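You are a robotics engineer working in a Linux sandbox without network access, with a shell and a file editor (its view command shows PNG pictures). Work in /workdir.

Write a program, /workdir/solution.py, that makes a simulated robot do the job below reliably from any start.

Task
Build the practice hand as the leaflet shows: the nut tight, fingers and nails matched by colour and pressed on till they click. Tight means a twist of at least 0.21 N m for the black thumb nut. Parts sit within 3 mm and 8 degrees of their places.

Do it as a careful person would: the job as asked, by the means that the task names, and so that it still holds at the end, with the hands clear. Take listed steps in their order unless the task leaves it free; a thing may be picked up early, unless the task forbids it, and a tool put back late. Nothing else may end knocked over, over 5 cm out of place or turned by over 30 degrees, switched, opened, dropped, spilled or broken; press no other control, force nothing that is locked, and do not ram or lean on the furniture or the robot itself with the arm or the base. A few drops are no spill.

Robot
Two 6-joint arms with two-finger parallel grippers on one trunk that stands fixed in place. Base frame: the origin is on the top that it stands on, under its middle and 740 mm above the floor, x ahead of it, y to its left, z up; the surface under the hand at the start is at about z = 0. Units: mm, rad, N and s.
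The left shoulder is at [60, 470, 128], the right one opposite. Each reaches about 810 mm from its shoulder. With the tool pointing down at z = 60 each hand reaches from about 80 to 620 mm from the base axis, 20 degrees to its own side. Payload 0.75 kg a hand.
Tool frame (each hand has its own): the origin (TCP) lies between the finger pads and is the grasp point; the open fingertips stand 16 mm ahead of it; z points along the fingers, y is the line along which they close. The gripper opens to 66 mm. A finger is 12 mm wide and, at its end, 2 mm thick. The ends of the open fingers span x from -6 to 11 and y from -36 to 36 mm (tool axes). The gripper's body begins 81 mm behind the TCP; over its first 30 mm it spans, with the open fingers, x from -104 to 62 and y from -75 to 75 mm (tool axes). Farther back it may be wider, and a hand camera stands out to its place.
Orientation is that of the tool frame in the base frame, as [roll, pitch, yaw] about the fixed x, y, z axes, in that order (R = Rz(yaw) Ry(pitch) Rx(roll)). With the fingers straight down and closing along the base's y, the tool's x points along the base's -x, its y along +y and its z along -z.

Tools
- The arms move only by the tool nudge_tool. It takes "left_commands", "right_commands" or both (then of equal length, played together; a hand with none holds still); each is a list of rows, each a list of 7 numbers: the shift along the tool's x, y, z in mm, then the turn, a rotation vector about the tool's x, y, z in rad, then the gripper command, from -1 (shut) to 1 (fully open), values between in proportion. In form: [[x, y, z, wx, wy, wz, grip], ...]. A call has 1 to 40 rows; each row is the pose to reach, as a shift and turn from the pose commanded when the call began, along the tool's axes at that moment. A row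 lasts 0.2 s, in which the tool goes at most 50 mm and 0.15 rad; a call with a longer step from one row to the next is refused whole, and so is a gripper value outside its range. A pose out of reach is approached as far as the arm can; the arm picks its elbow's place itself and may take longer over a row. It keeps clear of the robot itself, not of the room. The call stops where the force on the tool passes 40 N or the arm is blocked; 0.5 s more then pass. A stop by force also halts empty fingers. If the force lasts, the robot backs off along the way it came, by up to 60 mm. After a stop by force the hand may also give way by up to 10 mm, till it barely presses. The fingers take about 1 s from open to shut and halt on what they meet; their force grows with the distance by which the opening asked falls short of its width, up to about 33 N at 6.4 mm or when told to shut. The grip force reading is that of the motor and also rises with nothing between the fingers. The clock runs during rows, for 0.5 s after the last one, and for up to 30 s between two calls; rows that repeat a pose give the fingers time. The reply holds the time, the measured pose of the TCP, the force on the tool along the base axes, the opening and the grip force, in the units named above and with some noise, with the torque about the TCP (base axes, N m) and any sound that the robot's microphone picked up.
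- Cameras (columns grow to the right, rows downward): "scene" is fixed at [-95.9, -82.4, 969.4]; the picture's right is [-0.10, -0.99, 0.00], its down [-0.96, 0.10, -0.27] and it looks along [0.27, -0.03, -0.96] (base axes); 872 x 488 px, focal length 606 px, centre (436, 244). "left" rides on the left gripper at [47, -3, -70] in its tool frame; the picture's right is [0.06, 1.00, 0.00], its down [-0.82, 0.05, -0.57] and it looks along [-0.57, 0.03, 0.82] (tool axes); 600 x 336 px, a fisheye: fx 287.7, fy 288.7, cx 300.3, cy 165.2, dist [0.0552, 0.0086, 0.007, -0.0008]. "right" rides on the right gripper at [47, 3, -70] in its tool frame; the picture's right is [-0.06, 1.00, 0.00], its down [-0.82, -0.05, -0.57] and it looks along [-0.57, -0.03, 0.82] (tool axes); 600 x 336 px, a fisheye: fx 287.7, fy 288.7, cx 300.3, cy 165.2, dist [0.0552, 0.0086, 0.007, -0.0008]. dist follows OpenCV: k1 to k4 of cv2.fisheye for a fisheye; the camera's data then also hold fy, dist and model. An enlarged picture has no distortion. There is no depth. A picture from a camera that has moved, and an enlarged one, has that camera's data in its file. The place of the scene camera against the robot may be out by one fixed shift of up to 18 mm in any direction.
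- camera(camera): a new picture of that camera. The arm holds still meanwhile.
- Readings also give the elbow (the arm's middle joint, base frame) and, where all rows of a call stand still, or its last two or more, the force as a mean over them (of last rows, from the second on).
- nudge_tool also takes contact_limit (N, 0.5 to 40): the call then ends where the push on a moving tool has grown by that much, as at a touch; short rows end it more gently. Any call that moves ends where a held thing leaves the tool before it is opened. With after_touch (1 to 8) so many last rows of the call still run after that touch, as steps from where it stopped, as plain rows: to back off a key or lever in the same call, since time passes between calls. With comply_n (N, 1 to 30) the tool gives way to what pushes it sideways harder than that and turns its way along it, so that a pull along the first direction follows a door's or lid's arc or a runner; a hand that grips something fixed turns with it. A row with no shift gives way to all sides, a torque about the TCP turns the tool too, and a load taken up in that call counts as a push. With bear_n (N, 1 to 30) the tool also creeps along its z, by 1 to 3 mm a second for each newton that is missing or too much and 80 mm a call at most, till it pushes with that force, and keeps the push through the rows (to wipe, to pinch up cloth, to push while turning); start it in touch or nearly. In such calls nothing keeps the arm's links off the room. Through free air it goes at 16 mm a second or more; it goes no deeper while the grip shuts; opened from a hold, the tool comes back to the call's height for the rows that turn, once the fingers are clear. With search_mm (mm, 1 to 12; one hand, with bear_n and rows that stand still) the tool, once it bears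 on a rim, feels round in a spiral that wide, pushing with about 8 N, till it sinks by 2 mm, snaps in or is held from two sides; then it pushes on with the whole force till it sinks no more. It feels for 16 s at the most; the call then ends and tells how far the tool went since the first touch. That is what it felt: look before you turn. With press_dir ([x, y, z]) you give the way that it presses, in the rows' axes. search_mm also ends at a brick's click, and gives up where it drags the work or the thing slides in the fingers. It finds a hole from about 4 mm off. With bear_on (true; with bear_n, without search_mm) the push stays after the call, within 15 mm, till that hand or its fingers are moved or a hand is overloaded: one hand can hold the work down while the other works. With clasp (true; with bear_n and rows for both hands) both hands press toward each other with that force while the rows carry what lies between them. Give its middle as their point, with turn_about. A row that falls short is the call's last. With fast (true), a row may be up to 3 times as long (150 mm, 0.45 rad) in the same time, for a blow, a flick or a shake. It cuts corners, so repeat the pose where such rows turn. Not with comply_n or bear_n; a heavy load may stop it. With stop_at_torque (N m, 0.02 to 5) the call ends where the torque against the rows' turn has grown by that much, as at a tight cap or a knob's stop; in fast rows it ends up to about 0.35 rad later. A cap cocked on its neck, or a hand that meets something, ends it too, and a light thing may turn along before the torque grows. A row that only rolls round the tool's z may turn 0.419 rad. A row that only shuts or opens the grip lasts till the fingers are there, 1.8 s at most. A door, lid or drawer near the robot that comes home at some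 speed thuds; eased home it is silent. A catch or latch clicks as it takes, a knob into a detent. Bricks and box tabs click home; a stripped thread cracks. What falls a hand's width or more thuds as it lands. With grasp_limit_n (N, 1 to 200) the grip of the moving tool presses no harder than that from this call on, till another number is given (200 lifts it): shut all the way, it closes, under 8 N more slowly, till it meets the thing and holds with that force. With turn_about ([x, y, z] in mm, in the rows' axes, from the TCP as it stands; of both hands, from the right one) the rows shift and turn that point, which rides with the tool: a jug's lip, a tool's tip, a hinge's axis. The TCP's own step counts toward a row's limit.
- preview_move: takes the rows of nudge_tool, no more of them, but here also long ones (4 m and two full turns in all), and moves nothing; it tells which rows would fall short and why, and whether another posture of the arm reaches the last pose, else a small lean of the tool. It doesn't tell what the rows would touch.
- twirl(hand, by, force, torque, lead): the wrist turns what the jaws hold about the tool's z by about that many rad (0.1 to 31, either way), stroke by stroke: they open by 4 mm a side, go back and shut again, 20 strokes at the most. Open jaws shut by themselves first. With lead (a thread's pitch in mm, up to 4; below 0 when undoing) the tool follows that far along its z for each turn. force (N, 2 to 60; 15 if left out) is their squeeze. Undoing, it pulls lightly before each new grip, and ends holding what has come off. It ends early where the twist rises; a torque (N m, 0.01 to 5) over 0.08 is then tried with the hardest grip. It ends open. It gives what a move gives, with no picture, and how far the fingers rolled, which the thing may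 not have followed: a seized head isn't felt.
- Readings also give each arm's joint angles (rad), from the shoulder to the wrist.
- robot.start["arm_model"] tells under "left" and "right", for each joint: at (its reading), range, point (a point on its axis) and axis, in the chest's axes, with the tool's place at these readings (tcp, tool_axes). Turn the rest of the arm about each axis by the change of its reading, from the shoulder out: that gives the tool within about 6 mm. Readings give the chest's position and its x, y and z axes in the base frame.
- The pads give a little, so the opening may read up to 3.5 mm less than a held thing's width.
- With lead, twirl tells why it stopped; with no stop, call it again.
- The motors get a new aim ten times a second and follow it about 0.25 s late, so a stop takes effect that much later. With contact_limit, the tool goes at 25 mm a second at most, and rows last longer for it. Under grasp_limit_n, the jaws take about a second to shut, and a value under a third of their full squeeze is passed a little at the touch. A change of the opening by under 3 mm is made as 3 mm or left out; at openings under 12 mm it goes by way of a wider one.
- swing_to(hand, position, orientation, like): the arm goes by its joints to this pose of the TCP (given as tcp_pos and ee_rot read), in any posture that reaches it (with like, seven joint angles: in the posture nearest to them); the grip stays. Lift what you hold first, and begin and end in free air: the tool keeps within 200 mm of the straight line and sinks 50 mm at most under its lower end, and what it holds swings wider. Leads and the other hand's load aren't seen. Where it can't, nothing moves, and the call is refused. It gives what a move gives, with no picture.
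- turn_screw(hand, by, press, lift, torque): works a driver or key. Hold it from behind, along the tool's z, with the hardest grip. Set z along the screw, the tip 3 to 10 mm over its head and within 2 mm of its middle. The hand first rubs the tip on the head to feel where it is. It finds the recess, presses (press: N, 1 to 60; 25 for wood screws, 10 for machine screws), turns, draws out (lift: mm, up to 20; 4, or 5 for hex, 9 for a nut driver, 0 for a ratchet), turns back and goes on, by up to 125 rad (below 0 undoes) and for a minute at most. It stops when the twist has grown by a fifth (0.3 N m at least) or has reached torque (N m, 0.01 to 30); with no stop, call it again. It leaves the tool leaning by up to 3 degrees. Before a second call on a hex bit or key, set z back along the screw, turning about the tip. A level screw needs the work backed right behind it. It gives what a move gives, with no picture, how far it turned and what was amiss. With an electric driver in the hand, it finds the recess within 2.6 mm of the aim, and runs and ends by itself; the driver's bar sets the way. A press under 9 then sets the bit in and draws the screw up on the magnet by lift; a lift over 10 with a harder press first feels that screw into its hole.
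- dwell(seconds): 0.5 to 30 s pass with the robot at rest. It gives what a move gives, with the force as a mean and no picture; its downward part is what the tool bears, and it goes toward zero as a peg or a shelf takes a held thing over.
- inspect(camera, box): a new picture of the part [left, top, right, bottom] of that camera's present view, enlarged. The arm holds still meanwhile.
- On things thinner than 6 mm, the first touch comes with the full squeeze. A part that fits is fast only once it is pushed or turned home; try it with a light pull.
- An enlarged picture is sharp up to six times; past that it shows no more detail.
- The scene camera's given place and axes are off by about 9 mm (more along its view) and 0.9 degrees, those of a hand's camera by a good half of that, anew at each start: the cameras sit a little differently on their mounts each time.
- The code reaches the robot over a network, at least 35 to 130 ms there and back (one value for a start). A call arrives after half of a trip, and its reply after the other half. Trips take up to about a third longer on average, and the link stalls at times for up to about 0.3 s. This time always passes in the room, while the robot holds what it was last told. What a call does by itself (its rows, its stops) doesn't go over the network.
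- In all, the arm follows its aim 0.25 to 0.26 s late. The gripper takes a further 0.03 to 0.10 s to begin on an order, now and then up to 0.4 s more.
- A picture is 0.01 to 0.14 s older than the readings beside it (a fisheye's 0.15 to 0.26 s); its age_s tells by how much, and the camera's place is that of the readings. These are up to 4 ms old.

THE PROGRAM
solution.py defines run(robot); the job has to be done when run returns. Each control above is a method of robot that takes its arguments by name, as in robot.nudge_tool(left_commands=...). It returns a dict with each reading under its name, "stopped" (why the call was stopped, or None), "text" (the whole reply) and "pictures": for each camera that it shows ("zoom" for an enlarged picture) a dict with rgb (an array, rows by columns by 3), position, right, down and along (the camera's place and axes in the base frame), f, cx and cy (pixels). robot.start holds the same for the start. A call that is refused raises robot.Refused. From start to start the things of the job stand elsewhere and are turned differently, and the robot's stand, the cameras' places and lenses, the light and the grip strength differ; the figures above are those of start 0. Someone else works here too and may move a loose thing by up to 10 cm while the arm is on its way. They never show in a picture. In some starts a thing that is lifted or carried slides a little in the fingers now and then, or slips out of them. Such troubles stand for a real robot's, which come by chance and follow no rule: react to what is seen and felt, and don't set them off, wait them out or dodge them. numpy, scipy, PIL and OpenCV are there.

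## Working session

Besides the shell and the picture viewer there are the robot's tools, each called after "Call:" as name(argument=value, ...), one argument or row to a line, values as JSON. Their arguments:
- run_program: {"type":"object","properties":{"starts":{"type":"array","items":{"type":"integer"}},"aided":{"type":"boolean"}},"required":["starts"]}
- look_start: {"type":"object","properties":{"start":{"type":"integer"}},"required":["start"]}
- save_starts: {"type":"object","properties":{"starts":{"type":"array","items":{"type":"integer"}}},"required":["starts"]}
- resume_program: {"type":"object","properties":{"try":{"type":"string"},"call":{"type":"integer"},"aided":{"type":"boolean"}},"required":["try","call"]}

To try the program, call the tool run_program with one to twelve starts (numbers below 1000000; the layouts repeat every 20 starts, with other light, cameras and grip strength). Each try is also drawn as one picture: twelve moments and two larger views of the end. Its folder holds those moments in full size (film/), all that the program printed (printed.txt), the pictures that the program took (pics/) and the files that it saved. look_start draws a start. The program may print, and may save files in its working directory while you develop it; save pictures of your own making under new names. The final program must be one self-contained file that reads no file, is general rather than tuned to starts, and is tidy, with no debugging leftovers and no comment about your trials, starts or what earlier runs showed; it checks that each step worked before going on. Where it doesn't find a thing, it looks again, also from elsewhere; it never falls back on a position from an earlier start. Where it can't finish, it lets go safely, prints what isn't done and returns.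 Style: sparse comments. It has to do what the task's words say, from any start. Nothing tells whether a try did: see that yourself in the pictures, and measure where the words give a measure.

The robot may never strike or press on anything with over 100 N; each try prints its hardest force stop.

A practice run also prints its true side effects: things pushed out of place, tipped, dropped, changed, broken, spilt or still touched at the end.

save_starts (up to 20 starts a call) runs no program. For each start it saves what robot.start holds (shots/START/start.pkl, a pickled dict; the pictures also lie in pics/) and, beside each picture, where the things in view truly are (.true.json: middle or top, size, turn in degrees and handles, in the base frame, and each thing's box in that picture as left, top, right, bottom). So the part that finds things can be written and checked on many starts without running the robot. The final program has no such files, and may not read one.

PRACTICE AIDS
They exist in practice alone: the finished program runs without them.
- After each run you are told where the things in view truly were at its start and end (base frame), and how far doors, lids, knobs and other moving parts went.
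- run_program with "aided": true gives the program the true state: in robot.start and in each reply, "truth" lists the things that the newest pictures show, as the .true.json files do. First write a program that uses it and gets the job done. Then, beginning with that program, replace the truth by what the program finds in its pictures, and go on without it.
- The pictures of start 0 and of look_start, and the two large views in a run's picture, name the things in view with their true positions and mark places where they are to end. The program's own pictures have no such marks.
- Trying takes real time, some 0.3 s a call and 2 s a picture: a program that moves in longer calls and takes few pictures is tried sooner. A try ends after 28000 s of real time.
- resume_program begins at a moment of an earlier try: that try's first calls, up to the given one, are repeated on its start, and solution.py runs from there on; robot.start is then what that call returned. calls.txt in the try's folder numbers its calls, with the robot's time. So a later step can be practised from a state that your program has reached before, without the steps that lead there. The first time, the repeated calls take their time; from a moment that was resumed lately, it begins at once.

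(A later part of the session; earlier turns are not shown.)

Call:
run_program(
  starts=[1,2,4,5,7,16,18,0,3,6,8,10],
)

```text
start 1: the program ran to its end; ended at 258 s after 94 calls; force stops 0; side effects: none; picture: runs/050_start1/film.png
truly, at the start (base frame, mm): black trainer plate middle [245.0, -46.0, 44.0], turned -91.0 degrees; pink wrist block middle [135.0, 216.0, 18.0], turned -104.0 degrees; practice palm middle [294.0, 172.0, 19.0], turned -91.0 degrees; wrist washer middle [250.0, 89.0, 17.0], turned -91.0 degrees; black thumb nut middle [180.0, 90.0, 16.0], turned -91.0 degrees; practice thumb middle [296.0, -205.0, 16.0], turned 57.0 degrees; index finger middle [140.0, -209.0, 16.0], turned 23.0 degrees; middle finger middle [348.0, -219.0, 16.0], turned 7.0 degrees; ring finger middle [191.0, -212.0, 16.0], turned -9.0 degrees; little finger middle [244.0, -205.0, 16.0], turned -25.0 degrees; blue false nail middle [191.0, -308.0, 22.0], turned 57.0 degrees; green false nail middle [345.0, -310.0, 22.0], turned 23.0 degrees; yellow false nail middle [241.0, -307.0, 22.0], turned 7.0 degrees; orange false nail middle [294.0, -308.0, 22.0], turned -9.0 degrees; pink false nail middle [139.0, -306.0, 22.0], turned -25.0 degrees; hand parts board middle [247.0, -46.0, 11.0], turned -91.0 degrees
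truly, at the end (base frame, mm): black trainer plate middle [245.0, -46.0, 44.0], turned -91.0 degrees; pink wrist block middle [135.0, 216.0, 18.0], turned -104.0 degrees; practice palm middle [294.0, 172.0, 19.0], turned -91.0 degrees; wrist washer middle [250.0, 89.0, 17.0], turned -91.0 degrees; black thumb nut middle [180.0, 90.0, 16.0], turned -91.0 degrees; practice thumb middle [296.0, -205.0, 16.0], turned 57.0 degrees; index finger middle [140.0, -209.0, 16.0], turned 23.0 degrees; middle finger middle [348.0, -219.0, 16.0], turned 7.0 degrees; ring finger middle [191.0, -212.0, 16.0], turned -9.0 degrees; little finger middle [244.0, -205.0, 16.0], turned -25.0 degrees; blue false nail middle [191.0, -308.0, 22.0], turned 57.0 degrees; green false nail middle [345.0, -310.0, 22.0], turned 23.0 degrees; yellow false nail middle [241.0, -307.0, 22.0], turned 7.0 degrees; orange false nail middle [294.0, -308.0, 22.0], turned -9.0 degrees; pink false nail middle [139.0, -306.0, 22.0], turned -25.0 degrees; teal face towel middle [375.0, 419.0, 22.0], its own corners [[468.0, 491.0, 5.0], [379.0, 390.0, 3.0], [439.0, 387.0, 14.0], [277.0, 532.0, 3.0]], 24% lying open
Stopped: the hand cameras could not make out the jaws and the plate.
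Not done: pink block, palm, washer, thumb nut, blue finger, green finger, yellow finger, orange finger, pink finger, blue nail, green nail, yellow nail, orange nail, pink nail.

start 2: the program crashed; ended at 2152 s after 1175 calls; force stops 49, the hardest at 258 N; side effects: shirt basket was pushed out of place; picture: runs/050_start2/film.png
truly, at the start (base frame, mm): black trainer plate middle [235.0, -41.0, 44.0], turned -87.0 degrees; pink wrist block middle [113.0, 193.0, 18.0], turned 176.0 degrees; practice palm middle [269.0, 180.0, 19.0], turned -87.0 degrees; wrist washer middle [231.0, 94.0, 17.0], turned -87.0 degrees; black thumb nut middle [186.0, 88.0, 16.0], turned -79.0 degrees; practice thumb middle [297.0, -196.0, 16.0], turned 61.0 degrees; index finger middle [115.0, -199.0, 16.0], turned 129.0 degrees; middle finger middle [372.0, -216.0, 16.0], turned 6.0 degrees; ring finger middle [194.0, -211.0, 16.0], turned -5.0 degrees; little finger middle [245.0, -199.0, 16.0], turned -21.0 degrees; blue false nail middle [200.0, -306.0, 22.0], turned 61.0 degrees; green false nail middle [354.0, -297.0, 22.0], turned 27.0 degrees; yellow false nail middle [250.0, -302.0, 22.0], turned 11.0 degrees; orange false nail middle [303.0, -299.0, 22.0], turned -5.0 degrees; pink false nail middle [148.0, -308.0, 22.0], turned -21.0 degrees; teal face towel middle [375.0, 419.0, 22.0], its own corners [[468.0, 492.0, 5.0], [379.0, 391.0, 3.0], [439.0, 387.0, 14.0], [277.0, 532.0, 3.0]], 24% lying open
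truly, at the end (base frame, mm): black trainer plate middle [232.0, -42.0, 44.0], turned -90.0 degrees; pink wrist block middle [299.0, -43.0, 28.0], turned 90.0 degrees; practice palm middle [265.0, -35.0, 49.0], turned -89.0 degrees; black thumb nut middle [317.0, -42.0, 69.0], turned -147.0 degrees; practice thumb middle [258.0, 21.0, 50.0], turned -89.0 degrees; middle finger middle [409.0, -219.0, 8.0], turned 105.0 degrees; ring finger middle [194.0, -210.0, 16.0], turned -10.0 degrees; little finger middle [282.0, -234.0, 16.0], turned -22.0 degrees; blue false nail middle [196.0, -305.0, 22.0], turned 60.0 degrees; green false nail middle [350.0, -298.0, 22.0], turned 26.0 degrees; yellow false nail middle [246.0, -301.0, 22.0], turned 10.0 degrees; orange false nail middle [320.0, -291.0, 14.0], turned -144.0 degrees; pink false nail middle [144.0, -306.0, 22.0], turned -22.0 degrees; teal face towel middle [375.0, 419.0, 22.0], its own corners [[468.0, 491.0, 5.0], [379.0, 391.0, 3.0], [440.0, 397.0, 19.0], [277.0, 532.0, 3.0]], 24% lying open; hand parts board middle [236.0, -41.0, 11.0], turned -88.0 degrees; leaflet middle [568.0, 185.0, 133.0], turned -79.0 degrees
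File "solution.py", line 699, in send
    reply = self.take(self.robot.nudge_tool(**self.rows(path), **options))
                      ~~~~~~~~~~~~~~~~~~~~~^^^^^^^^^^^^^^^^^^^^^^^^^^^^^^
  File "solution.py", line 1526, in call
    try: r = getattr(s.r, name)(**k)
             ~~~~~~~~~~~~~~~~~~^^^^^
    return self._answer()
           ~~~~~~~~~~~~^^
Refused: row 1 steps farther than a row can; nothing moved

Stopped: row 1 steps farther than a row can; nothing moved.
Traceback (most recent call last):
  File "solution.py", line 1625, in run
    try: globals().get('test', _run)(robot)
         ~~~~~~~~~~~~~~~~~~~~~~~~~~~^^^^^^^
  File "solution.py", line 1512, in run
    job.finish()
    ~~~~~~~~~~^^
  File "solution.py", line 1593, in g
    try: r = f(*a, **k)
             ~^^^^^^^^^
  File "solution.py", line 1045, in finish
    self.park(arm)
    ~~~~~~~~~^^^^^
  File "solution.py", line 1189, in park
    self.travel(arm, rest, 130)
    ~~~~~~~~~~~^^^^^^^^^^^^^^^^
  File "solution.py", line 1199, in travel
    arm.move(*[shift(z=height - b[2]) @ T] * int(b[2] < height - 3), T)
    ~~~~~~~~^^^^^^^^^^^^^^^^^^^^^^^^^^^^^^^^^^^^^^^^^^^^^^^^^^^^^^^^^^^
  File "solution.py", line 754, in move
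    if self.play(aims + aims[-1:]) and free and not self.adrift:
       ~~~~~~~~~^^^^^^^^^^^^^^^^^^
  File "solution.py", line 742, in play
    return all(self.send(rows[k:k + 40]) for k in range(0, len(rows), 40))
  File "solution.py", line 742, in <genexpr>
    return all(self.send(rows[k:k + 40]) for k in range(0, len(rows), 40))
               ~~~~~~~~~^^^^^^^^^^^^^^^^
  File "solution.py", line 699, in send
    reply = self.take(self.robot.nudge_tool(**self.rows(path), **options))
                      ~~~~~~~~~~~~~~~~~~~~~^^^^^^^^^^^^^^^^^^^^^^^^^^^^^^
  File "solution.py", line 1526, in call
    try: r = getattr(s.r, name)(**k)
             ~~~~~~~~~~~~~~~~~~^^^^^
Refused: row 1 steps farther than a row can; nothing moved

start 4: the program ran to its end; ended at 1749 s after 1010 calls; force stops 0; side effects: none; picture: runs/050_start4/film.png
truly, at the start (base frame, mm): black trainer plate middle [238.0, -45.0, 44.0], turned -89.0 degrees; pink wrist block middle [163.0, 169.0, 18.0], turned -3.0 degrees; practice palm middle [285.0, 207.0, 19.0], turned 105.0 degrees; wrist washer middle [239.0, 90.0, 17.0], turned -89.0 degrees; black thumb nut middle [103.0, 82.0, 16.0], turned -153.0 degrees; practice thumb middle [295.0, -202.0, 16.0], turned 59.0 degrees; index finger middle [92.0, -208.0, 13.0], turned -170.0 degrees; middle finger middle [348.0, -214.0, 16.0], turned 9.0 degrees; ring finger middle [191.0, -213.0, 16.0], turned -7.0 degrees; little finger middle [243.0, -204.0, 16.0], turned -23.0 degrees; blue false nail middle [194.0, -308.0, 22.0], turned 59.0 degrees; green false nail middle [348.0, -306.0, 22.0], turned 25.0 degrees; yellow false nail middle [244.0, -306.0, 22.0], turned 9.0 degrees; orange false nail middle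 [297.0, -305.0, 22.0], turned -7.0 degrees; pink false nail middle [142.0, -309.0, 22.0], turned -23.0 degrees; teal face towel middle [375.0, 419.0, 22.0], its own corners [[468.0, 492.0, 5.0], [379.0, 391.0, 3.0], [439.0, 387.0, 14.0], [277.0, 532.0, 3.0]], 24% lying open
truly, at the end (base frame, mm): black trainer plate middle [238.0, -47.0, 44.0], turned -89.0 degrees; pink wrist block middle [305.0, -46.0, 28.0], turned 91.0 degrees; practice palm middle [271.0, -39.0, 49.0], turned -90.0 degrees; wrist washer middle [323.0, -46.0, 61.0], turned -97.0 degrees; black thumb nut middle [322.0, -46.0, 69.0], turned -113.0 degrees; practice thumb middle [265.0, 18.0, 50.0], turned -90.0 degrees; index finger middle [191.0, -1.0, 50.0], turned -89.0 degrees; middle finger middle [178.0, -31.0, 50.0], turned -90.0 degrees; ring finger middle [181.0, -63.0, 50.0], turned -88.0 degrees; little finger middle [198.0, -90.0, 50.0], turned -90.0 degrees; blue false nail middle [250.0, 40.0, 55.0], turned -89.0 degrees; green false nail middle [159.0, 14.0, 54.0], turned -89.0 degrees; yellow false nail middle [140.0, -25.0, 54.0], turned -90.0 degrees; orange false nail middle [147.0, -70.0, 54.0], turned -89.0 degrees; pink false nail middle [173.0, -102.0, 55.0], turned -90.0 degrees; teal face towel middle [375.0, 419.0, 22.0], its own corners [[468.0, 492.0, 5.0], [379.0, 391.0, 3.0], [439.0, 387.0, 14.0], [277.0, 532.0, 3.0]], 24% lying open
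The practice hand is built.

start 5: the program ran to its end; ended at 988 s after 621 calls; force stops 0; side effects: none; picture: runs/050_start5/film.png
truly, at the start (base frame, mm): black trainer plate middle [232.0, -40.0, 44.0], turned -90.0 degrees; pink wrist block middle [99.0, 229.0, 18.0], turned 35.0 degrees; practice palm middle [278.0, 180.0, 19.0], turned -90.0 degrees; wrist washer middle [235.0, 95.0, 17.0], turned -90.0 degrees; black thumb nut middle [85.0, 91.0, 10.0], turned 29.0 degrees; practice thumb middle [287.0, -197.0, 16.0], turned 58.0 degrees; index finger middle [88.0, -199.0, 14.0], turned -171.0 degrees; middle finger middle [340.0, -210.0, 16.0], turned 8.0 degrees; ring finger middle [183.0, -207.0, 16.0], turned -8.0 degrees; little finger middle [235.0, -198.0, 16.0], turned -24.0 degrees; blue false nail middle [184.0, -302.0, 22.0], turned 58.0 degrees; green false nail middle [338.0, -302.0, 22.0], turned 24.0 degrees; yellow false nail middle [235.0, -301.0, 22.0], turned 8.0 degrees; orange false nail middle [287.0, -301.0, 22.0], turned -8.0 degrees; pink false nail middle [132.0, -302.0, 22.0], turned -24.0 degrees; teal face towel middle [375.0, 419.0, 22.0], its own corners [[468.0, 491.0, 5.0], [379.0, 390.0, 3.0], [439.0, 387.0, 14.0], [277.0, 532.0, 3.0]], 24% lying open
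truly, at the end (base frame, mm): black trainer plate middle [235.0, -41.0, 44.0], turned -90.0 degrees; pink wrist block middle [302.0, -40.0, 28.0], turned -90.0 degrees; practice palm middle [279.0, 179.0, 19.0], turned -90.0 degrees; wrist washer middle [237.0, 94.0, 17.0], turned -90.0 degrees; black thumb nut middle [88.0, 91.0, 9.0], turned 24.0 degrees; practice thumb middle [289.0, -198.0, 16.0], turned 58.0 degrees; index finger middle [88.0, -199.0, 14.0], turned -171.0 degrees; middle finger middle [341.0, -211.0, 16.0], turned 8.0 degrees; ring finger middle [184.0, -208.0, 16.0], turned -8.0 degrees; little finger middle [236.0, -199.0, 16.0], turned -24.0 degrees; blue false nail middle [186.0, -303.0, 22.0], turned 58.0 degrees; green false nail middle [340.0, -302.0, 22.0], turned 24.0 degrees; yellow false nail middle [236.0, -301.0, 22.0], turned 8.0 degrees; orange false nail middle [289.0, -301.0, 22.0], turned -8.0 degrees; pink false nail middle [134.0, -302.0, 22.0], turned -24.0 degrees; teal face towel middle [375.0, 419.0, 22.0], its own corners [[468.0, 491.0, 5.0], [379.0, 390.0, 3.0], [439.0, 387.0, 14.0], [277.0, 532.0, 3.0]], 24% lying open
Once more: the pink block could not be picked up.
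Once more: the pink block could not be picked up.
Once more: the pink block could not be picked up.
Once more: the pink block could not be picked up.
Once more: the pink block could not be picked up.
Left out: the pink block could not be fitted.
Not done: pink block, palm, washer, thumb nut, blue finger, green finger, yellow finger, orange finger, pink finger, blue nail, green nail, yellow nail, orange nail, pink nail.

start 7: the program ran to its end; ended at 2623 s after 1429 calls; force stops 95, the hardest at 253 N; side effects: none; picture: runs/050_start7/film.png
truly, at the start (base frame, mm): black trainer plate middle [233.0, -40.0, 44.0], turned -90.0 degrees; pink wrist block middle [117.0, 233.0, 18.0], turned -83.0 degrees; practice palm middle [274.0, 190.0, 19.0], turned 100.0 degrees; wrist washer middle [235.0, 95.0, 17.0], turned -90.0 degrees; black thumb nut middle [150.0, 91.0, 16.0], turned -149.0 degrees; practice thumb middle [287.0, -197.0, 16.0], turned 58.0 degrees; index finger middle [113.0, -222.0, 16.0], turned -177.0 degrees; middle finger middle [340.0, -210.0, 16.0], turned 8.0 degrees; ring finger middle [183.0, -207.0, 16.0], turned -8.0 degrees; little finger middle [235.0, -198.0, 16.0], turned -24.0 degrees; blue false nail middle [184.0, -302.0, 22.0], turned 58.0 degrees; green false nail middle [338.0, -302.0, 22.0], turned 24.0 degrees; yellow false nail middle [235.0, -301.0, 22.0], turned 8.0 degrees; orange false nail middle [288.0, -301.0, 22.0], turned -8.0 degrees; pink false nail middle [132.0, -302.0, 22.0], turned -24.0 degrees; teal face towel middle [375.0, 419.0, 22.0], its own corners [[468.0, 492.0, 5.0], [379.0, 391.0, 3.0], [439.0, 387.0, 14.0], [277.0, 532.0, 3.0]], 24% lying open
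truly, at the end (base frame, mm): black trainer plate middle [246.0, -36.0, 44.0], turned -91.0 degrees; pink wrist block middle [312.0, -38.0, 28.0], turned 87.0 degrees; practice palm middle [278.0, -29.0, 49.0], turned -92.0 degrees; wrist washer middle [330.0, -39.0, 61.0], turned -64.0 degrees; black thumb nut middle [330.0, -38.0, 69.0], turned -175.0 degrees; practice thumb middle [275.0, 28.0, 50.0], turned -92.0 degrees; index finger middle [200.0, 12.0, 50.0], turned -92.0 degrees; middle finger middle [185.0, -18.0, 50.0], turned -92.0 degrees; ring finger middle [187.0, -50.0, 50.0], turned -91.0 degrees; little finger middle [240.0, -193.0, 16.0], turned -24.0 degrees; blue false nail middle [189.0, -297.0, 22.0], turned 58.0 degrees; green false nail middle [364.0, -306.0, 14.0], turned 130.0 degrees; yellow false nail middle [240.0, -295.0, 22.0], turned 8.0 degrees; orange false nail middle [293.0, -295.0, 22.0], turned -8.0 degrees; pink false nail middle [137.0, -296.0, 22.0], turned -24.0 degrees; teal face towel middle [375.0, 419.0, 22.0], its own corners [[468.0, 492.0, 5.0], [379.0, 391.0, 3.0], [439.0, 387.0, 14.0], [277.0, 532.0, 3.0]], 24% lying open
Once more: the yellow finger slipped out.
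Once more: the orange finger slipped out.
Once more: the orange finger has shifted in the jaws.
Once more: the pink finger could not be picked up.
Once more: the pink finger was not found.
^^^^^^^^^^^^^^^^^^^^^^^^^^^^^^^^^^^^^^^^^^^^^^^^^^^^^^^^^^^^^^^^^^^
  File "solution.py", line 742, in play
    return all(self.send(rows[k:k + 40]) for k in range(0, len(rows), 40))
  File "solution.py", line 742, in <genexpr>
    return all(self.send(rows[k:k + 40]) for k in range(0, len(rows), 40))
               ~~~~~~~~~^^^^^^^^^^^^^^^^
  File "solution.py", line 699, in send
    reply = self.take(self.robot.nudge_tool(**self.rows(path), **options))
                      ~~~~~~~~~~~~~~~~~~~~~^^^^^^^^^^^^^^^^^^^^^^^^^^^^^^
  File "solution.py", line 1526, in call
    try: r = getattr(s.r, name)(**k)
             ~~~~~~~~~~~~~~~~~~^^^^^
    return self._answer()
           ~~~~~~~~~~~~^^
Refused: row 1 steps farther than a row can; nothing moved

Stopped: row 1 steps farther than a row can; nothing moved.
Not done: pink finger, blue nail, green nail, yellow nail, orange nail, pink nail.

start 16: the program ran to its end; ended at 1518 s after 857 calls; force stops 0; side effects: none; picture: runs/050_start16/film.png
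truly, at the start (base frame, mm): black trainer plate middle [233.0, -40.0, 44.0], turned -90.0 degrees; pink wrist block middle [76.0, 157.0, 15.0], turned -33.0 degrees; practice palm middle [277.0, 180.0, 19.0], turned -90.0 degrees; wrist washer middle [235.0, 95.0, 17.0], turned -90.0 degrees; black thumb nut middle [165.0, 95.0, 16.0], turned -90.0 degrees; practice thumb middle [287.0, -197.0, 16.0], turned 58.0 degrees; index finger middle [108.0, -206.0, 16.0], turned 158.0 degrees; middle finger middle [399.0, -250.0, 9.0], turned -98.0 degrees; ring finger middle [183.0, -207.0, 16.0], turned -8.0 degrees; little finger middle [235.0, -198.0, 16.0], turned -24.0 degrees; blue false nail middle [184.0, -302.0, 22.0], turned 58.0 degrees; green false nail middle [338.0, -302.0, 22.0], turned 24.0 degrees; yellow false nail middle [235.0, -301.0, 22.0], turned 8.0 degrees; orange false nail middle [288.0, -301.0, 22.0], turned -8.0 degrees; pink false nail middle [132.0, -302.0, 22.0], turned -24.0 degrees; teal face towel middle [375.0, 419.0, 22.0], its own corners [[468.0, 492.0, 5.0], [379.0, 391.0, 3.0], [439.0, 387.0, 14.0], [277.0, 532.0, 3.0]], 24% lying open
truly, at the end (base frame, mm): black trainer plate middle [233.0, -40.0, 44.0], turned -90.0 degrees; pink wrist block middle [299.0, -40.0, 28.0], turned 90.0 degrees; practice palm middle [265.0, -33.0, 49.0], turned -89.0 degrees; wrist washer middle [318.0, -40.0, 61.0], turned -92.0 degrees; black thumb nut middle [317.0, -40.0, 69.0], turned -86.0 degrees; practice thumb middle [258.0, 24.0, 50.0], turned -89.0 degrees; index finger middle [184.0, 4.0, 50.0], turned -89.0 degrees; middle finger middle [399.0, -250.0, 9.0], turned -98.0 degrees; ring finger middle [175.0, -58.0, 50.0],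 turned -89.0 degrees; little finger middle [193.0, -86.0, 50.0], turned -89.0 degrees; blue false nail middle [242.0, 46.0, 54.0], turned -89.0 degrees; green false nail middle [153.0, 18.0, 54.0], turned -89.0 degrees; yellow false nail middle [235.0, -300.0, 22.0], turned 8.0 degrees; orange false nail middle [141.0, -65.0, 54.0], turned -89.0 degrees; pink false nail middle [168.0, -98.0, 54.0], turned -89.0 degrees; teal face towel middle [375.0, 419.0, 22.0], its own corners [[468.0, 492.0, 5.0], [379.0, 391.0, 3.0], [439.0, 387.0, 14.0], [277.0, 532.0, 3.0]], 24% lying open
Left out: the yellow finger was not found.
Not done: yellow finger, yellow nail.

start 18: the program ran to its end; ended at 1719 s after 961 calls; force stops 0; side effects: none; picture: runs/050_start18/film.png
truly, at the start (base frame, mm): black trainer plate middle [243.0, -54.0, 44.0], turned -90.0 degrees; pink wrist block middle [30.0, 184.0, 10.0], turned -33.0 degrees; practice palm middle [289.0, 165.0, 19.0], turned -90.0 degrees; wrist washer middle [246.0, 81.0, 17.0], turned -90.0 degrees; black thumb nut middle [98.0, 82.0, 11.0], turned 90.0 degrees; practice thumb middle [296.0, -212.0, 16.0], turned 58.0 degrees; index finger middle [101.0, -223.0, 16.0], turned 104.0 degrees; middle finger middle [348.0, -225.0, 16.0], turned 8.0 degrees; ring finger middle [191.0, -221.0, 16.0], turned -8.0 degrees; little finger middle [243.0, -213.0, 16.0], turned -24.0 degrees; blue false nail middle [192.0, -316.0, 22.0], turned 58.0 degrees; green false nail middle [346.0, -317.0, 22.0], turned 24.0 degrees; yellow false nail middle [243.0, -315.0, 22.0], turned 8.0 degrees; orange false nail middle [295.0, -315.0, 22.0], turned -8.0 degrees; pink false nail middle [140.0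, -315.0, 22.0], turned -24.0 degrees; hand parts board middle [245.0, -54.0, 11.0], turned -90.0 degrees
truly, at the end (base frame, mm): black trainer plate middle [243.0, -55.0, 44.0], turned -90.0 degrees; pink wrist block middle [309.0, -55.0, 28.0], turned 90.0 degrees; practice palm middle [276.0, -48.0, 49.0], turned -89.0 degrees; wrist washer middle [327.0, -56.0, 61.0], turned -91.0 degrees; black thumb nut middle [327.0, -56.0, 69.0], turned -132.0 degrees; practice thumb middle [269.0, 8.0, 50.0], turned -89.0 degrees; index finger middle [195.0, -11.0, 50.0], turned -89.0 degrees; middle finger middle [182.0, -41.0, 50.0], turned -89.0 degrees; ring finger middle [186.0, -73.0, 50.0], turned -89.0 degrees; little finger middle [203.0, -101.0, 50.0], turned -89.0 degrees; blue false nail middle [254.0, 31.0, 54.0], turned -90.0 degrees; green false nail middle [164.0, 3.0, 54.0], turned -90.0 degrees; yellow false nail middle [145.0, -36.0, 54.0], turned -89.0 degrees; orange false nail middle [152.0, -79.0, 54.0], turned -89.0 degrees; pink false nail middle [179.0, -113.0, 54.0], turned -89.0 degrees; teal face towel middle [375.0, 419.0, 22.0], its own corners [[468.0, 492.0, 5.0], [379.0, 391.0, 3.0], [439.0, 387.0, 14.0], [277.0, 532.0, 3.0]], 24% lying open
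The practice hand is built.

start 0: the program ran to its end; ended at 1810 s after 1025 calls; force stops 0; side effects: none; picture: runs/050_start0/film.png
truly, at the start (base frame, mm): black trainer plate middle [233.0, -40.0, 44.0], turned -90.0 degrees; pink wrist block middle [42.0, 184.0, 10.0], turned -4.0 degrees; practice palm middle [301.0, 205.0, 19.0], turned -76.0 degrees; wrist washer middle [235.0, 95.0, 17.0], turned -90.0 degrees; black thumb nut middle [165.0, 95.0, 16.0], turned -90.0 degrees; practice thumb middle [287.0, -197.0, 16.0], turned 58.0 degrees; index finger middle [131.0, -205.0, 16.0], turned 24.0 degrees; middle finger middle [340.0, -210.0, 16.0], turned 8.0 degrees; ring finger middle [183.0, -207.0, 16.0], turned -8.0 degrees; little finger middle [235.0, -198.0, 16.0], turned -24.0 degrees; blue false nail middle [184.0, -302.0, 22.0], turned 58.0 degrees; green false nail middle [338.0, -302.0, 22.0], turned 24.0 degrees; yellow false nail middle [235.0, -301.0, 22.0], turned 8.0 degrees; orange false nail middle [288.0, -301.0, 22.0], turned -8.0 degrees; pink false nail middle [132.0, -302.0, 22.0], turned -24.0 degrees; hand parts board middle [235.0, -40.0, 11.0], turned -90.0 degrees
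truly, at the end (base frame, mm): black trainer plate middle [233.0, -40.0, 44.0], turned -90.0 degrees; pink wrist block middle [299.0, -39.0, 28.0], turned 90.0 degrees; practice palm middle [265.0, -33.0, 49.0], turned -88.0 degrees; wrist washer middle [317.0, -40.0, 61.0], turned -89.0 degrees; black thumb nut middle [317.0, -40.0, 69.0], turned 21.0 degrees; practice thumb middle [257.0, 24.0, 50.0], turned -88.0 degrees; index finger middle [184.0, 3.0, 50.0], turned -89.0 degrees; middle finger middle [171.0, -27.0, 50.0], turned -89.0 degrees; ring finger middle [175.0, -60.0, 50.0], turned -86.0 degrees; little finger middle [193.0, -86.0, 50.0], turned -89.0 degrees; blue false nail middle [241.0, 46.0, 55.0], turned -87.0 degrees; green false nail middle [152.0, 18.0, 54.0], turned -89.0 degrees; yellow false nail middle [134.0, -21.0, 54.0], turned -90.0 degrees; orange false nail middle [142.0, -68.0, 54.0], turned -87.0 degrees; pink false nail middle [169.0, -99.0, 54.0], turned -89.0 degrees; teal face towel middle [375.0, 419.0, 22.0], its own corners [[468.0, 492.0, 5.0], [379.0, 391.0, 3.0], [439.0, 387.0, 14.0], [277.0, 532.0, 3.0]], 24% lying open
The practice hand is built.

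start 3: the program ran to its end; ended at 904 s after 516 calls; force stops 0; side effects: none; picture: runs/050_start3/film.png
truly, at the start (base frame, mm): black trainer plate middle [233.0, -40.0, 44.0], turned -90.0 degrees; pink wrist block middle [84.0, 178.0, 17.0], turned 126.0 degrees; practice palm middle [277.0, 180.0, 19.0], turned -90.0 degrees; wrist washer middle [235.0, 95.0, 17.0], turned -90.0 degrees; black thumb nut middle [165.0, 95.0, 16.0], turned -90.0 degrees; practice thumb middle [287.0, -197.0, 16.0], turned 58.0 degrees; index finger middle [131.0, -205.0, 16.0], turned 24.0 degrees; middle finger middle [340.0, -210.0, 16.0], turned 8.0 degrees; ring finger middle [183.0, -207.0, 16.0], turned -8.0 degrees; little finger middle [235.0, -198.0, 16.0], turned -24.0 degrees; blue false nail middle [184.0, -302.0, 22.0], turned 58.0 degrees; green false nail middle [338.0, -302.0, 22.0], turned 24.0 degrees; yellow false nail middle [235.0, -301.0, 22.0], turned 8.0 degrees; orange false nail middle [288.0, -301.0, 22.0], turned -8.0 degrees; pink false nail middle [132.0, -302.0, 22.0], turned -24.0 degrees; teal face towel middle [375.0, 419.0, 22.0], its own corners [[468.0, 492.0, 5.0], [379.0, 391.0, 3.0], [439.0, 387.0, 14.0], [277.0, 532.0, 3.0]], 24% lying open
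truly, at the end (base frame, mm): black trainer plate middle [233.0, -39.0, 44.0], turned -90.0 degrees; pink wrist block middle [298.0, -39.0, 28.0], turned -90.0 degrees; practice palm middle [265.0, -32.0, 49.0], turned -90.0 degrees; wrist washer middle [318.0, -39.0, 61.0], turned -91.0 degrees; black thumb nut middle [317.0, -39.0, 69.0], turned -81.0 degrees; practice thumb middle [287.0, -197.0, 16.0], turned 58.0 degrees; index finger middle [132.0, -205.0, 16.0], turned 24.0 degrees; middle finger middle [340.0, -210.0, 16.0], turned 8.0 degrees; ring finger middle [183.0, -207.0, 16.0], turned -8.0 degrees; little finger middle [235.0, -198.0, 16.0], turned -24.0 degrees; blue false nail middle [184.0, -302.0, 22.0], turned 58.0 degrees; green false nail middle [338.0, -301.0, 22.0], turned 24.0 degrees; yellow false nail middle [235.0, -300.0, 22.0], turned 8.0 degrees; orange false nail middle [288.0, -300.0, 22.0], turned -8.0 degrees; pink false nail middle [132.0, -301.0, 22.0], turned -24.0 degrees; teal face towel middle [375.0, 419.0, 22.0], its own corners [[468.0, 492.0, 5.0], [379.0, 391.0, 3.0], [439.0, 387.0, 14.0], [277.0, 532.0, 3.0]], 24% lying open
Not done: thumb nut, blue finger, green finger, yellow finger, orange finger, pink finger, blue nail, green nail, yellow nail, orange nail, pink nail.

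start 6: the program ran to its end; ended at 620 s after 370 calls; force stops 0; side effects: none; picture: runs/050_start6/film.png
truly, at the start (base frame, mm): black trainer plate middle [236.0, -40.0, 44.0], turned -90.0 degrees; pink wrist block middle [92.0, 230.0, 17.0], turned -131.0 degrees; practice palm middle [320.0, 198.0, 19.0], turned 177.0 degrees; wrist washer middle [239.0, 95.0, 17.0], turned -90.0 degrees; black thumb nut middle [169.0, 95.0, 16.0], turned -90.0 degrees; practice thumb middle [290.0, -198.0, 16.0], turned 58.0 degrees; index finger middle [135.0, -205.0, 16.0], turned 24.0 degrees; middle finger middle [343.0, -211.0, 16.0], turned 8.0 degrees; ring finger middle [186.0, -207.0, 16.0], turned -8.0 degrees; little finger middle [238.0, -199.0, 16.0], turned -24.0 degrees; blue false nail middle [187.0, -302.0, 22.0], turned 58.0 degrees; green false nail middle [341.0, -302.0, 22.0], turned 24.0 degrees; yellow false nail middle [238.0, -301.0, 22.0], turned 8.0 degrees; orange false nail middle [291.0, -301.0, 22.0], turned -8.0 degrees; pink false nail middle [135.0, -302.0, 22.0], turned -24.0 degrees; teal face towel middle [375.0, 419.0, 22.0], its own corners [[468.0, 491.0, 5.0], [379.0, 390.0, 3.0], [439.0, 387.0, 14.0], [277.0, 532.0, 3.0]], 24% lying open
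truly, at the end (base frame, mm): black trainer plate middle [236.0, -40.0, 44.0], turned -90.0 degrees; pink wrist block middle [302.0, -40.0, 28.0], turned 90.0 degrees; practice palm middle [270.0, -33.0, 49.0], turned -89.0 degrees; wrist washer middle [315.0, -40.0, 70.0], turned -106.0 degrees; black thumb nut middle [169.0, 95.0, 16.0], turned -90.0 degrees; practice thumb middle [290.0, -198.0, 16.0], turned 58.0 degrees; index finger middle [135.0, -205.0, 16.0], turned 24.0 degrees; middle finger middle [343.0, -211.0, 16.0], turned 8.0 degrees; ring finger middle [186.0, -207.0, 16.0], turned -8.0 degrees; little finger middle [238.0, -199.0, 16.0], turned -24.0 degrees; blue false nail middle [187.0, -302.0, 22.0], turned 58.0 degrees; green false nail middle [341.0, -302.0, 22.0], turned 24.0 degrees; yellow false nail middle [238.0, -301.0, 22.0], turned 8.0 degrees; orange false nail middle [291.0, -301.0, 22.0], turned -8.0 degrees; pink false nail middle [135.0, -302.0, 22.0], turned -24.0 degrees; teal face towel middle [375.0, 419.0, 22.0], its own corners [[468.0, 491.0, 5.0], [379.0, 390.0, 3.0], [439.0, 387.0, 14.0], [277.0, 532.0, 3.0]], 24% lying open
Once more: the washer slipped out.
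Once more: the washer was not found.
Once more: the washer was not found.
Once more: the washer was not found.
Once more: the washer was not found.
Once more: the washer was not found.
Left out: the washer could not be fitted.
Not done: washer, thumb nut, blue finger, green finger, yellow finger, orange finger, pink finger, blue nail, green nail, yellow nail, orange nail, pink nail.

start 8: the program ran to its end; ended at 1261 s after 606 calls; force stops 17, the hardest at 60 N; side effects: none; picture: runs/050_start8/film.png
truly, at the start (base frame, mm): black trainer plate middle [240.0, -56.0, 44.0], turned -91.0 degrees; pink wrist block middle [35.0, 208.0, 10.0], turned 123.0 degrees; practice palm middle [296.0, 199.0, 19.0], turned 63.0 degrees; wrist washer middle [244.0, 79.0, 17.0], turned -91.0 degrees; black thumb nut middle [136.0, 82.0, 16.0], turned 139.0 degrees; practice thumb middle [292.0, -214.0, 16.0], turned 57.0 degrees; index finger middle [136.0, -220.0, 16.0], turned 23.0 degrees; middle finger middle [344.0, -227.0, 16.0], turned 7.0 degrees; ring finger middle [187.0, -222.0, 16.0], turned -9.0 degrees; little finger middle [240.0, -214.0, 16.0], turned -25.0 degrees; blue false nail middle [187.0, -317.0, 22.0], turned 57.0 degrees; green false nail middle [341.0, -319.0, 22.0], turned 23.0 degrees; yellow false nail middle [238.0, -316.0, 22.0], turned 7.0 degrees; orange false nail middle [291.0, -317.0, 22.0], turned -9.0 degrees; pink false nail middle [135.0, -316.0, 22.0], turned -25.0 degrees; teal face towel middle [375.0, 419.0, 22.0], its own corners [[468.0, 492.0, 5.0], [379.0, 391.0, 3.0], [439.0, 387.0, 14.0], [277.0, 532.0, 3.0]], 24% lying open
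truly, at the end (base frame, mm): black trainer plate middle [190.0, 41.0, 44.0], turned -72.0 degrees; practice palm middle [220.0, 60.0, 49.0], turned -72.0 degrees; black thumb nut middle [271.0, 68.0, 69.0], turned -92.0 degrees; practice thumb middle [300.0, -247.0, 16.0], turned 52.0 degrees; index finger middle [115.0, -156.0, 16.0], turned 29.0 degrees; middle finger middle [323.0, -144.0, 16.0], turned 13.0 degrees; ring finger middle [166.0, -154.0, 16.0], turned -3.0 degrees; little finger middle [217.0, -141.0, 16.0], turned -19.0 degrees; blue false nail middle [175.0, -249.0, 22.0], turned 63.0 degrees; green false nail middle [329.0, -236.0, 22.0], turned 29.0 degrees; yellow false nail middle [225.0, -243.0, 22.0], turned 13.0 degrees; orange false nail middle [273.0, -246.0, 21.0], turned 1.0 degrees; pink false nail middle [123.0, -252.0, 22.0], turned -19.0 degrees; teal face towel middle [375.0, 419.0, 22.0], its own corners [[468.0, 492.0, 5.0], [379.0, 391.0, 3.0], [439.0, 387.0, 14.0], [277.0, 532.0, 3.0]], 24% lying open; purple t-shirt middle [537.0, -497.0, 48.0], its own corners (two of the hem, then the upper outer ends) [[443.0, -505.0, 7.0], [548.0, -478.0, 6.0], [457.0, -627.0, 16.0], [468.0, -438.0, 5.0]], the middle of its top edge [648.0, -530.0, 8.0], 12% lying open; white shirt basket middle [545.0, -520.0, 43.0], turned -90.0 degrees
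Once more: the hand on the plate was not recognised.
Once more: the blue finger is held askew.
^^^^^^^^^^^^^^^^^^^^^^^^^^^^^^^^^^^^^^^^^^^^^^^^^^^^^^^^^^^^^^^^^^^
  File "solution.py", line 742, in play
    return all(self.send(rows[k:k + 40]) for k in range(0, len(rows), 40))
  File "solution.py", line 742, in <genexpr>
    return all(self.send(rows[k:k + 40]) for k in range(0, len(rows), 40))
               ~~~~~~~~~^^^^^^^^^^^^^^^^
  File "solution.py", line 699, in send
    reply = self.take(self.robot.nudge_tool(**self.rows(path), **options))
                      ~~~~~~~~~~~~~~~~~~~~~^^^^^^^^^^^^^^^^^^^^^^^^^^^^^^
  File "solution.py", line 1526, in call
    try: r = getattr(s.r, name)(**k)
             ~~~~~~~~~~~~~~~~~~^^^^^
    return self._answer()
           ~~~~~~~~~~~~^^
Refused: row 1 steps farther than a row can; nothing moved

Stopped: row 1 steps farther than a row can; nothing moved.
Not done: blue finger, green finger, yellow finger, orange finger, pink finger, blue nail, green nail, yellow nail, orange nail, pink nail.

start 10: the program ran to its end; ended at 1686 s after 946 calls; force stops 0; side effects: none; picture: runs/050_start10/film.png
truly, at the start (base frame, mm): black trainer plate middle [232.0, 10.0, 44.0], turned -90.0 degrees; pink wrist block middle [78.0, 287.0, 16.0], turned -31.0 degrees; practice palm middle [277.0, 230.0, 19.0], turned -90.0 degrees; wrist washer middle [235.0, 145.0, 17.0], turned -90.0 degrees; black thumb nut middle [149.0, 136.0, 16.0], turned -169.0 degrees; practice thumb middle [287.0, -147.0, 16.0], turned 58.0 degrees; index finger middle [102.0, -167.0, 16.0], turned 47.0 degrees; middle finger middle [340.0, -160.0, 16.0], turned 8.0 degrees; ring finger middle [183.0, -157.0, 16.0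], turned -8.0 degrees; little finger middle [235.0, -148.0, 16.0], turned -24.0 degrees; blue false nail middle [184.0, -252.0, 22.0], turned 58.0 degrees; green false nail middle [338.0, -252.0, 22.0], turned 24.0 degrees; yellow false nail middle [235.0, -251.0, 22.0], turned 8.0 degrees; orange false nail middle [288.0, -251.0, 22.0], turned -8.0 degrees; pink false nail middle [132.0, -252.0, 22.0], turned -24.0 degrees; hand parts board middle [235.0, 10.0, 11.0], turned -90.0 degrees
truly, at the end (base frame, mm): black trainer plate middle [232.0, 9.0, 44.0], turned -90.0 degrees; pink wrist block middle [299.0, 9.0, 28.0], turned -90.0 degrees; practice palm middle [265.0, 15.0, 49.0], turned -89.0 degrees; wrist washer middle [316.0, 8.0, 61.0], turned -91.0 degrees; black thumb nut middle [317.0, 8.0, 69.0], turned -174.0 degrees; practice thumb middle [259.0, 72.0, 50.0], turned -89.0 degrees; index finger middle [185.0, 53.0, 50.0], turned -89.0 degrees; middle finger middle [172.0, 23.0, 50.0], turned -90.0 degrees; ring finger middle [175.0, -9.0, 50.0], turned -89.0 degrees; little finger middle [192.0, -36.0, 50.0], turned -90.0 degrees; blue false nail middle [243.0, 94.0, 54.0], turned -89.0 degrees; green false nail middle [154.0, 68.0, 54.0], turned -90.0 degrees; yellow false nail middle [135.0, 29.0, 56.0], turned -90.0 degrees; orange false nail middle [141.0, -15.0, 56.0], turned -90.0 degrees; pink false nail middle [168.0, -48.0, 54.0], turned -91.0 degrees; teal face towel middle [375.0, 469.0, 22.0], its own corners [[468.0, 542.0, 5.0], [379.0, 441.0, 3.0], [439.0, 437.0, 14.0], [277.0, 582.0, 3.0]], 24% lying open
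The practice hand is built.
```

```bash
cd /workdir/runs; for r in 2 7 8; do echo "--- $r"; n=$(grep -n "STOP.*force" 050_start$r/notes.txt | head -1 | cut -d: -f1); sed -n "$((n-14)),$((n+5))p" 050_start$r/notes.txt | cut -c1-165; done
```

```text
--- 2
  ov97 green finger 0.82 d [ 0.16 -0.33  1.26  0.61 -2.9  -1.18] edge 45/55
  ov98 asm 0.65 d [-2.25  0.25  2.52  0.2  -0.07 -0.08] dot 21/24 edge 21/41
  settle False 12 [0.29 3.72] [ 0.23 -0.15  0.15] [[-1, 1, -3, -14, -25, -28], [5, 46, 21, -8, -6, -15]]
  ov99 green finger 0.66 d [-0.06  0.04 -0.06 -0.1  -0.23  0.05] edge 23/35
  ov100 asm 0.00 d [-0. -0.  0.  0.  0.  0.] 
  ov101 asm 0.00 d [-0. -0.  0.  0.  0.  0.] 
plate [334.83 -33.76   0.     0.     0.     3.22]
  ov102 green finger 0.83 d [-0.02 -0.42  2.55  0.87 -0.15  1.53] edge 60/72
  ov103 asm 0.10 d [ 0.55  0.1  -0.68 -0.03  0.04 -0.05] edge 3/29
  ov104 asm 0.10 d [ 0.47 -0.02 -0.71 -0.01  0.03 -0.55] edge 3/29
plate [334.82 -33.75   0.     0.     0.     3.23]
  ov105 green finger 0.87 d [ 0.22  0.24 -1.21 -0.51 -2.27 -1.5 ] edge 41/47
  ov106 asm 0.65 d [-1.36 -0.23  2.19  0.03 -0.17  0.07] edge 15/23
  settle False 12 [0.48 3.28] [ 0.18  0.15 -0.05] [[-5, 2, -5, -32, -24, -22], [1, 47, 18, -29, -6, -9]]
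STOP 549 nudge_tool stopped in row 7 (right hand): the force on the tool passed its limit at 40 N (the readings are from after the
    sink [204.86   6.31  49.04] [-1.  -0.7  3. ] 15.5
  touch [ 0.7 -0.6 13.1] 3.0
  settle False 12 [1.25 2.85] [ 0.06 -0.11  0.18] [[-8, 28, 1, -57, -36, -37], [-5, 76, 25, -53, -16, -24]]
    sink [204.43   6.66  48.05] [ 4.9  2.4 34.3] 15.5
  touch [ 1.21 -0.72 12.09] 34.3
--- 7
  touch [ 0.4  -0.21 11.55] 17.5
    push 5 [182.4  -47.11  61.3 ] [-2.5 -6.1 16.3] 16.1
    push 8 [182.36 -46.78  61.19] [-4.9 -8.3 17.5] 16.1
    push 11 [182.52 -46.67  61.01] [ -9.1 -14.5  16.6] 16.1
  ov132 orange finger 0.45 d [1.05 0.67 0.89 0.51 6.32 2.23] dot 15/24 edge 23/60
  ov133 orange finger 0.50 d [ 0.36  0.47 -1.4  -1.2  15.55  1.37] edge 31/62
  ov134 asm 0.60 d [-0.56  0.36 -0.85  0.1  -1.06 -0.7 ] edge 140/214 post 3/14 top 4/10 peg 18/32 tab 8/19 dot 30/48
plug False [-1.56 -0.06 13.64 -1.03 15.28  1.73]
  ov135 orange finger 0.77 d [-0.36 -0.11  0.13 -0.27  0.27  0.21] edge 46/60
  ov136 asm 0.42 d [-0.64  0.22 -0.21 -0.27 -0.03 -0.06] edge 90/248 post 7/15 top 5/10 dot 36/48 slot 4/20
  ov137 asm 0.45 d [-4.71  2.17  1.56 -0.02 -0.36  0.43] edge 113/188 post 0/8 top 3/10 dot 0/48 slot 0/5
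plate [310.3  -32.75   0.     0.     0.    -0.35]
  ov138 orange finger 1.00 d [ 1.64 -0.53 -0.26  0.35  1.59 -1.43] edge 69/69
  ov139 asm 0.54 d [-1.37  0.17  0.91 -0.24 -0.48  0.  ] edge 169/326 post 34/35 top 12/20 peg 4/30 tab 4/15 dot 30/48 slot 22/38
STOP 688 nudge_tool stopped in row 9 (right hand): the force on the tool passed its limit at 47 N (the readings are from after the
  settle False 5 [ 1.34 12.36] [-0.52 -0.41 -0.7 ] [[0, -3, -7, -9, -24, -23], [6, 45, 10, -1, -4, -10]]
  ov140 orange finger 1.00 d [ 0.91  0.16 -0.04 -0.19 -0.12  0.35] edge 69/69
  ov141 asm 0.43 d [-1.19 -0.45 -0.25  0.29 -0.   -0.21] edge 98/254 post 8/15 top 8/20 dot 35/48 slot 6/20
  ov142 asm 0.44 d [-1.24 -0.44 -0.27  0.28 -0.01 -0.26] edge 98/254 post 9/15 top 8/20 dot 35/48 slot 6/20
plate [310.46 -32.36   0.     0.     0.    -0.33]
--- 8
  settle True 3 [0.49 1.71] [0.18 0.45 0.11] [[-1, -26, -8, -12, -13, -6], [3, 18, 6, -9, -1, 4]]
  ov68 blue finger 1.00 d [-0.12 -0.31  3.19 -1.07  3.89 -1.07] edge 56/56
  ov69 asm 0.28 d [ 1.83 -1.24  0.59  0.22 -0.13  0.3 ] post 0/10 top 9/34 pin 16/25 hole 4/28 edge 12/48
  ov70 asm 0.26 d [-1.19  0.29 -0.91  0.16  0.16  1.15] post 0/14 top 9/34 pin 13/25 hole 9/32 edge 9/52 face 3/7
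plate [359.43 -52.76   0.     0.     0.    -1.03]
  ov71 blue finger 1.00 d [-0.37 -0.18  0.02 -0.53  0.02 -0.5 ] edge 56/56
  ov72 asm 0.46 d [-2.53  2.1   1.74  0.04  0.16  0.63] edge 38/99 post 21/39 top 22/40 stud 3/31 pin 1/25 hole 33/41 peg 0/7 face 23/27
  ov73 asm 0.45 d [-2.58  2.15  1.75  0.08  0.16  0.66] edge 38/99 post 21/39 top 21/40 stud 3/31 pin 1/25 hole 33/41 peg 0/7 face 23/27
plate [359.42 -52.76   0.     0.     0.    -1.03]
  ov74 blue finger 1.00 d [-0.26  0.05  0.06 -0.34 -0.03  0.08] edge 55/55
  ov75 asm 0.63 d [-1.91  1.09  2.15 -0.4  -0.06  0.34] edge 94/142 post 71/72 top 26/40 stud 21/31 pin 3/25 hole 31/41 peg 13/47 tab 7/13 face 8/25
  settle False 12 [1.7 3.6] [ 0.5   0.2  -0.03] [[-6, -7, -4, -25, -22, -6], [-3, 41, 13, -21, -6, 5]]
    sink [304.25  13.2   60.64] [-2.1 -7.7 32.6] 17.9
  touch [ 2.01 -1.74 12.71] 32.6
STOP 469 nudge_tool stopped in row 11 (right hand): the force on the tool passed its limit at 42 N (the readings are from after th
  settle False 8 [1.82 4.4 ] [ 0.67 -0.45  0.06] [[-11, 14, 3, -30, -16, 10], [-8, 62, 25, -27, -2, 15]]
    sink [303.59  13.05  60.45] [-1.  -2.6 18.1] 17.7
  touch [ 2.23 -1.13 12.51] 18.1
  settle False 12 [1.59 4.5 ] [ 0.54 -0.26  0.1 ] [[-18, 54, 13, -52, -26, 17], [-15, 102, 36, -48, -8, 23]]
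    sink [302.5   13.98  56.76] [-1.6  3.8 28.3] 17.9
```

```bash
cd /workdir/runs; f(){ a=$(grep -n "^== $2" 050_start$1/notes.txt | head -1 | cut -d: -f1); sed -n "$a,$((a+$3))p" 050_start$1/notes.txt | grep -v "grip \|sink" | cut -c1-150; }; f 2 green_finger 24; f 8 blue_finger 24; grep -E "^plate|calibrated" 050_start8/notes.txt | head -9 | cut -c1-100
```

```text
== green_finger call 394 cpu 40
  ov70 search green finger floor 0 (array([ 134.28, -199.07,   17.31]), 15.5, 0.2, 1.0, 'green')
  ov71 green finger 0.81 d [ 0.04  0.16 -0.05  0.07  0.05 -0.04] dot 23/24 slot 26/26 edge 89/121
  settle True 1 [0.3  0.88] [0.5  0.18 0.26] [[-1, -26, -14, -5, -5, 2], [4, 1, 3, 0, 6, 7]]
  descend [2.08 0.05]
  ov72 green finger 0.82 d [ 0.64  0.09  0.98 -0.14  0.21  0.97] dot 24/24 slot 26/26 edge 71/98
picked green finger width 16.6 tip in part [12.68 -0.08  7.78] tilt 0.3 camera x -1.0
  ov73 green finger 0.78 d [ 0.1  -0.01 -0.12  0.23 -0.   -0.06] dot 23/24 slot 26/26 edge 66/97
  ov74 asm 0.91 d [-0.26  0.17  0.47 -0.24 -0.06  0.1 ] edge 188/225 post 59/68 top 21/23 tab 111/111 peg 103/109 dot 24/24 slot 26/26
  ov75 palm 0.92 d [ 0.02 -0.03  0.16 -0.25  0.02  0.05] edge 28/45 tab 111/111 peg 104/109
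  ov76 green finger 0.86 d [-0.11  0.    0.09 -0.17  0.01 -0.03] dot 24/24 slot 26/26 edge 77/97
  ov77 asm 0.92 d [-0.02 -0.01 -0.06  0.03  0.05 -0.02] edge 198/226 post 38/45 top 12/14 hole 10/10 tab 83/83 peg 83/83 dot 21/24 slot 23/26
  settle True 2 [0.33 1.9 ] [-0.09 -0.21 -0.05] [[-1, -29, -11, -3, -8, -2], [2, -5, 7, 4, 4, 5]]
  ov78 green finger 0.43 d [ 0.98  0.47  1.07 -0.13  4.72  0.92] dot 16/24 slot 6/26 edge 41/95
  ov79 green finger 0.93 d [-0.43 -0.07 -0.54 -0.51 14.05 -1.4 ] dot 23/24 slot 26/26 edge 86/95
  ov80 asm 0.92 d [-0.3  -0.12 -0.27 -0.01 -0.02 -0.  ] edge 201/231 post 38/45 top 13/13 hole 8/8 tab 86/86 peg 83/83 dot 21/24 slot 23/26
  settle False 12 [0.58 2.67] [ 0.34 -0.03  0.07] [[3, -9, -8, -4, -24, -7], [8, 29, 12, 3, -6, 1]]
  touch [ 0.68 -0.06  8.78] 27.0
== blue_finger call 348 cpu 33
  ov51 search blue finger floor 6 (array([ 327.47, -212.86,   16.28]), -90.9, 0.0, 1.0, 'blue')
  ov52 blue finger 0.87 d [ 0.08  0.04 -0.19 -0.    0.14  0.06] dot 24/24 slot 25/26 edge 81/100
  settle True 2 [0.61 0.71] [-0.01  0.14 -0.16] [[-2, -30, -9, -3, -6, -2], [2, -1, 5, 3, 2, 5]]
  descend [0.66 0.4 ]
  ov53 blue finger 0.91 d [-0.34 -0.03  1.28 -0.63  0.4  -0.76] dot 24/24 slot 24/26 edge 70/80
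picked blue finger width 18.2 tip in part [12.24  0.05  7.72] tilt 0.8 camera x -1.0
  ov54 blue finger 0.85 d [ 0.1   0.04 -0.12  0.76 -0.09  0.07] dot 24/24 slot 26/26 edge 62/81
  ov55 asm 0.83 d [-0.26  0.79  1.51 -0.11  0.38 -0.36] edge 64/120 post 44/44 top 4/15 pin 13/25 hole 28/28 peg 129/132 tab 115/116
  ov56 palm 0.89 d [-0.03  0.06  0.14  0.07 -0.09  0.1 ] hole 28/28 edge 34/62 peg 127/132 tab 112/115
  ov57 blue finger 0.76 d [ 0.09 -0.04 -0.19 -0.04  0.85 -0.03] dot 24/24 slot 26/26 edge 50/81
  ov58 asm 0.82 d [ 0.06  0.19 -0.43 -0.28 -0.19 -0.09] edge 90/129 post 42/42 top 8/17 pin 21/25 hole 28/28 peg 68/70 tab 60/65 face 5/16
  settle True 1 [0.87 0.69] [ 0.1  -0.11 -0.15] [[-2, -39, -10, -3, -4, -4], [1, -5, 2, 3, 5, 4]]
  ov59 blue finger 0.31 d [ 1.82 -0.25  2.29  0.79  0.72 -2.17] dot 16/24 slot 5/26 edge 20/81
  ov60 blue finger 0.85 d [-0.98  0.06  0.3  -1.07 16.8  -0.01] dot 21/24 slot 26/26 edge 59/75
  ov61 asm 0.79 d [ 0.15  0.18  0.07 -0.08  0.05  0.  ] edge 79/131 post 41/41 top 4/15 pin 25/25 hole 28/28 tab 68/74 peg 68/70 face 4/16
  settle True 5 [0.5 2.2] [ 0.18 -0.    0.04] [[-1, -33, -8, -3, -7, -7], [3, 6, 7, 2, 3, 3]]
  touch [ 0.66 -0.6   6.67] 19.1
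plate [359.94 -53.91  -0.     0.     0.    -0.97]
  calibrated left 0.0 [-0.    0.28 -0.48  3.27 -1.56  2.22] [ 44.74  -0.58 -68.67]
  calibrated left 1.0 [-0.    0.59 -0.92  3.14 -0.45  0.85] [ 45.69  -0.39 -68.05]
  calibrated left 1.1 [-0.    0.44 -0.5   3.17 -0.65  1.11] [ 45.83  -0.4  -67.98]
  calibrated left 1.2 [-0.    0.4  -0.42  3.16 -0.67  1.02] [ 45.85  -0.4  -67.97]
  calibrated right 0.0 [-0.    0.04 -0.63 -0.63  0.39 -0.15] [ 42.79   6.61 -67.45]
  calibrated right 1.2 [ 0.   -0.29 -0.05  0.1   0.4   2.36] [ 43.15   6.52 -67.24]
  calibrated right 0.8 [ 0.   -0.06 -0.26  0.05  0.91  1.92] [ 43.74   6.64 -66.85]
  calibrated right 1.6 [ 0.   -0.13 -0.19 -0.05  0.87  1.9 ] [ 43.6    6.59 -66.94]
```

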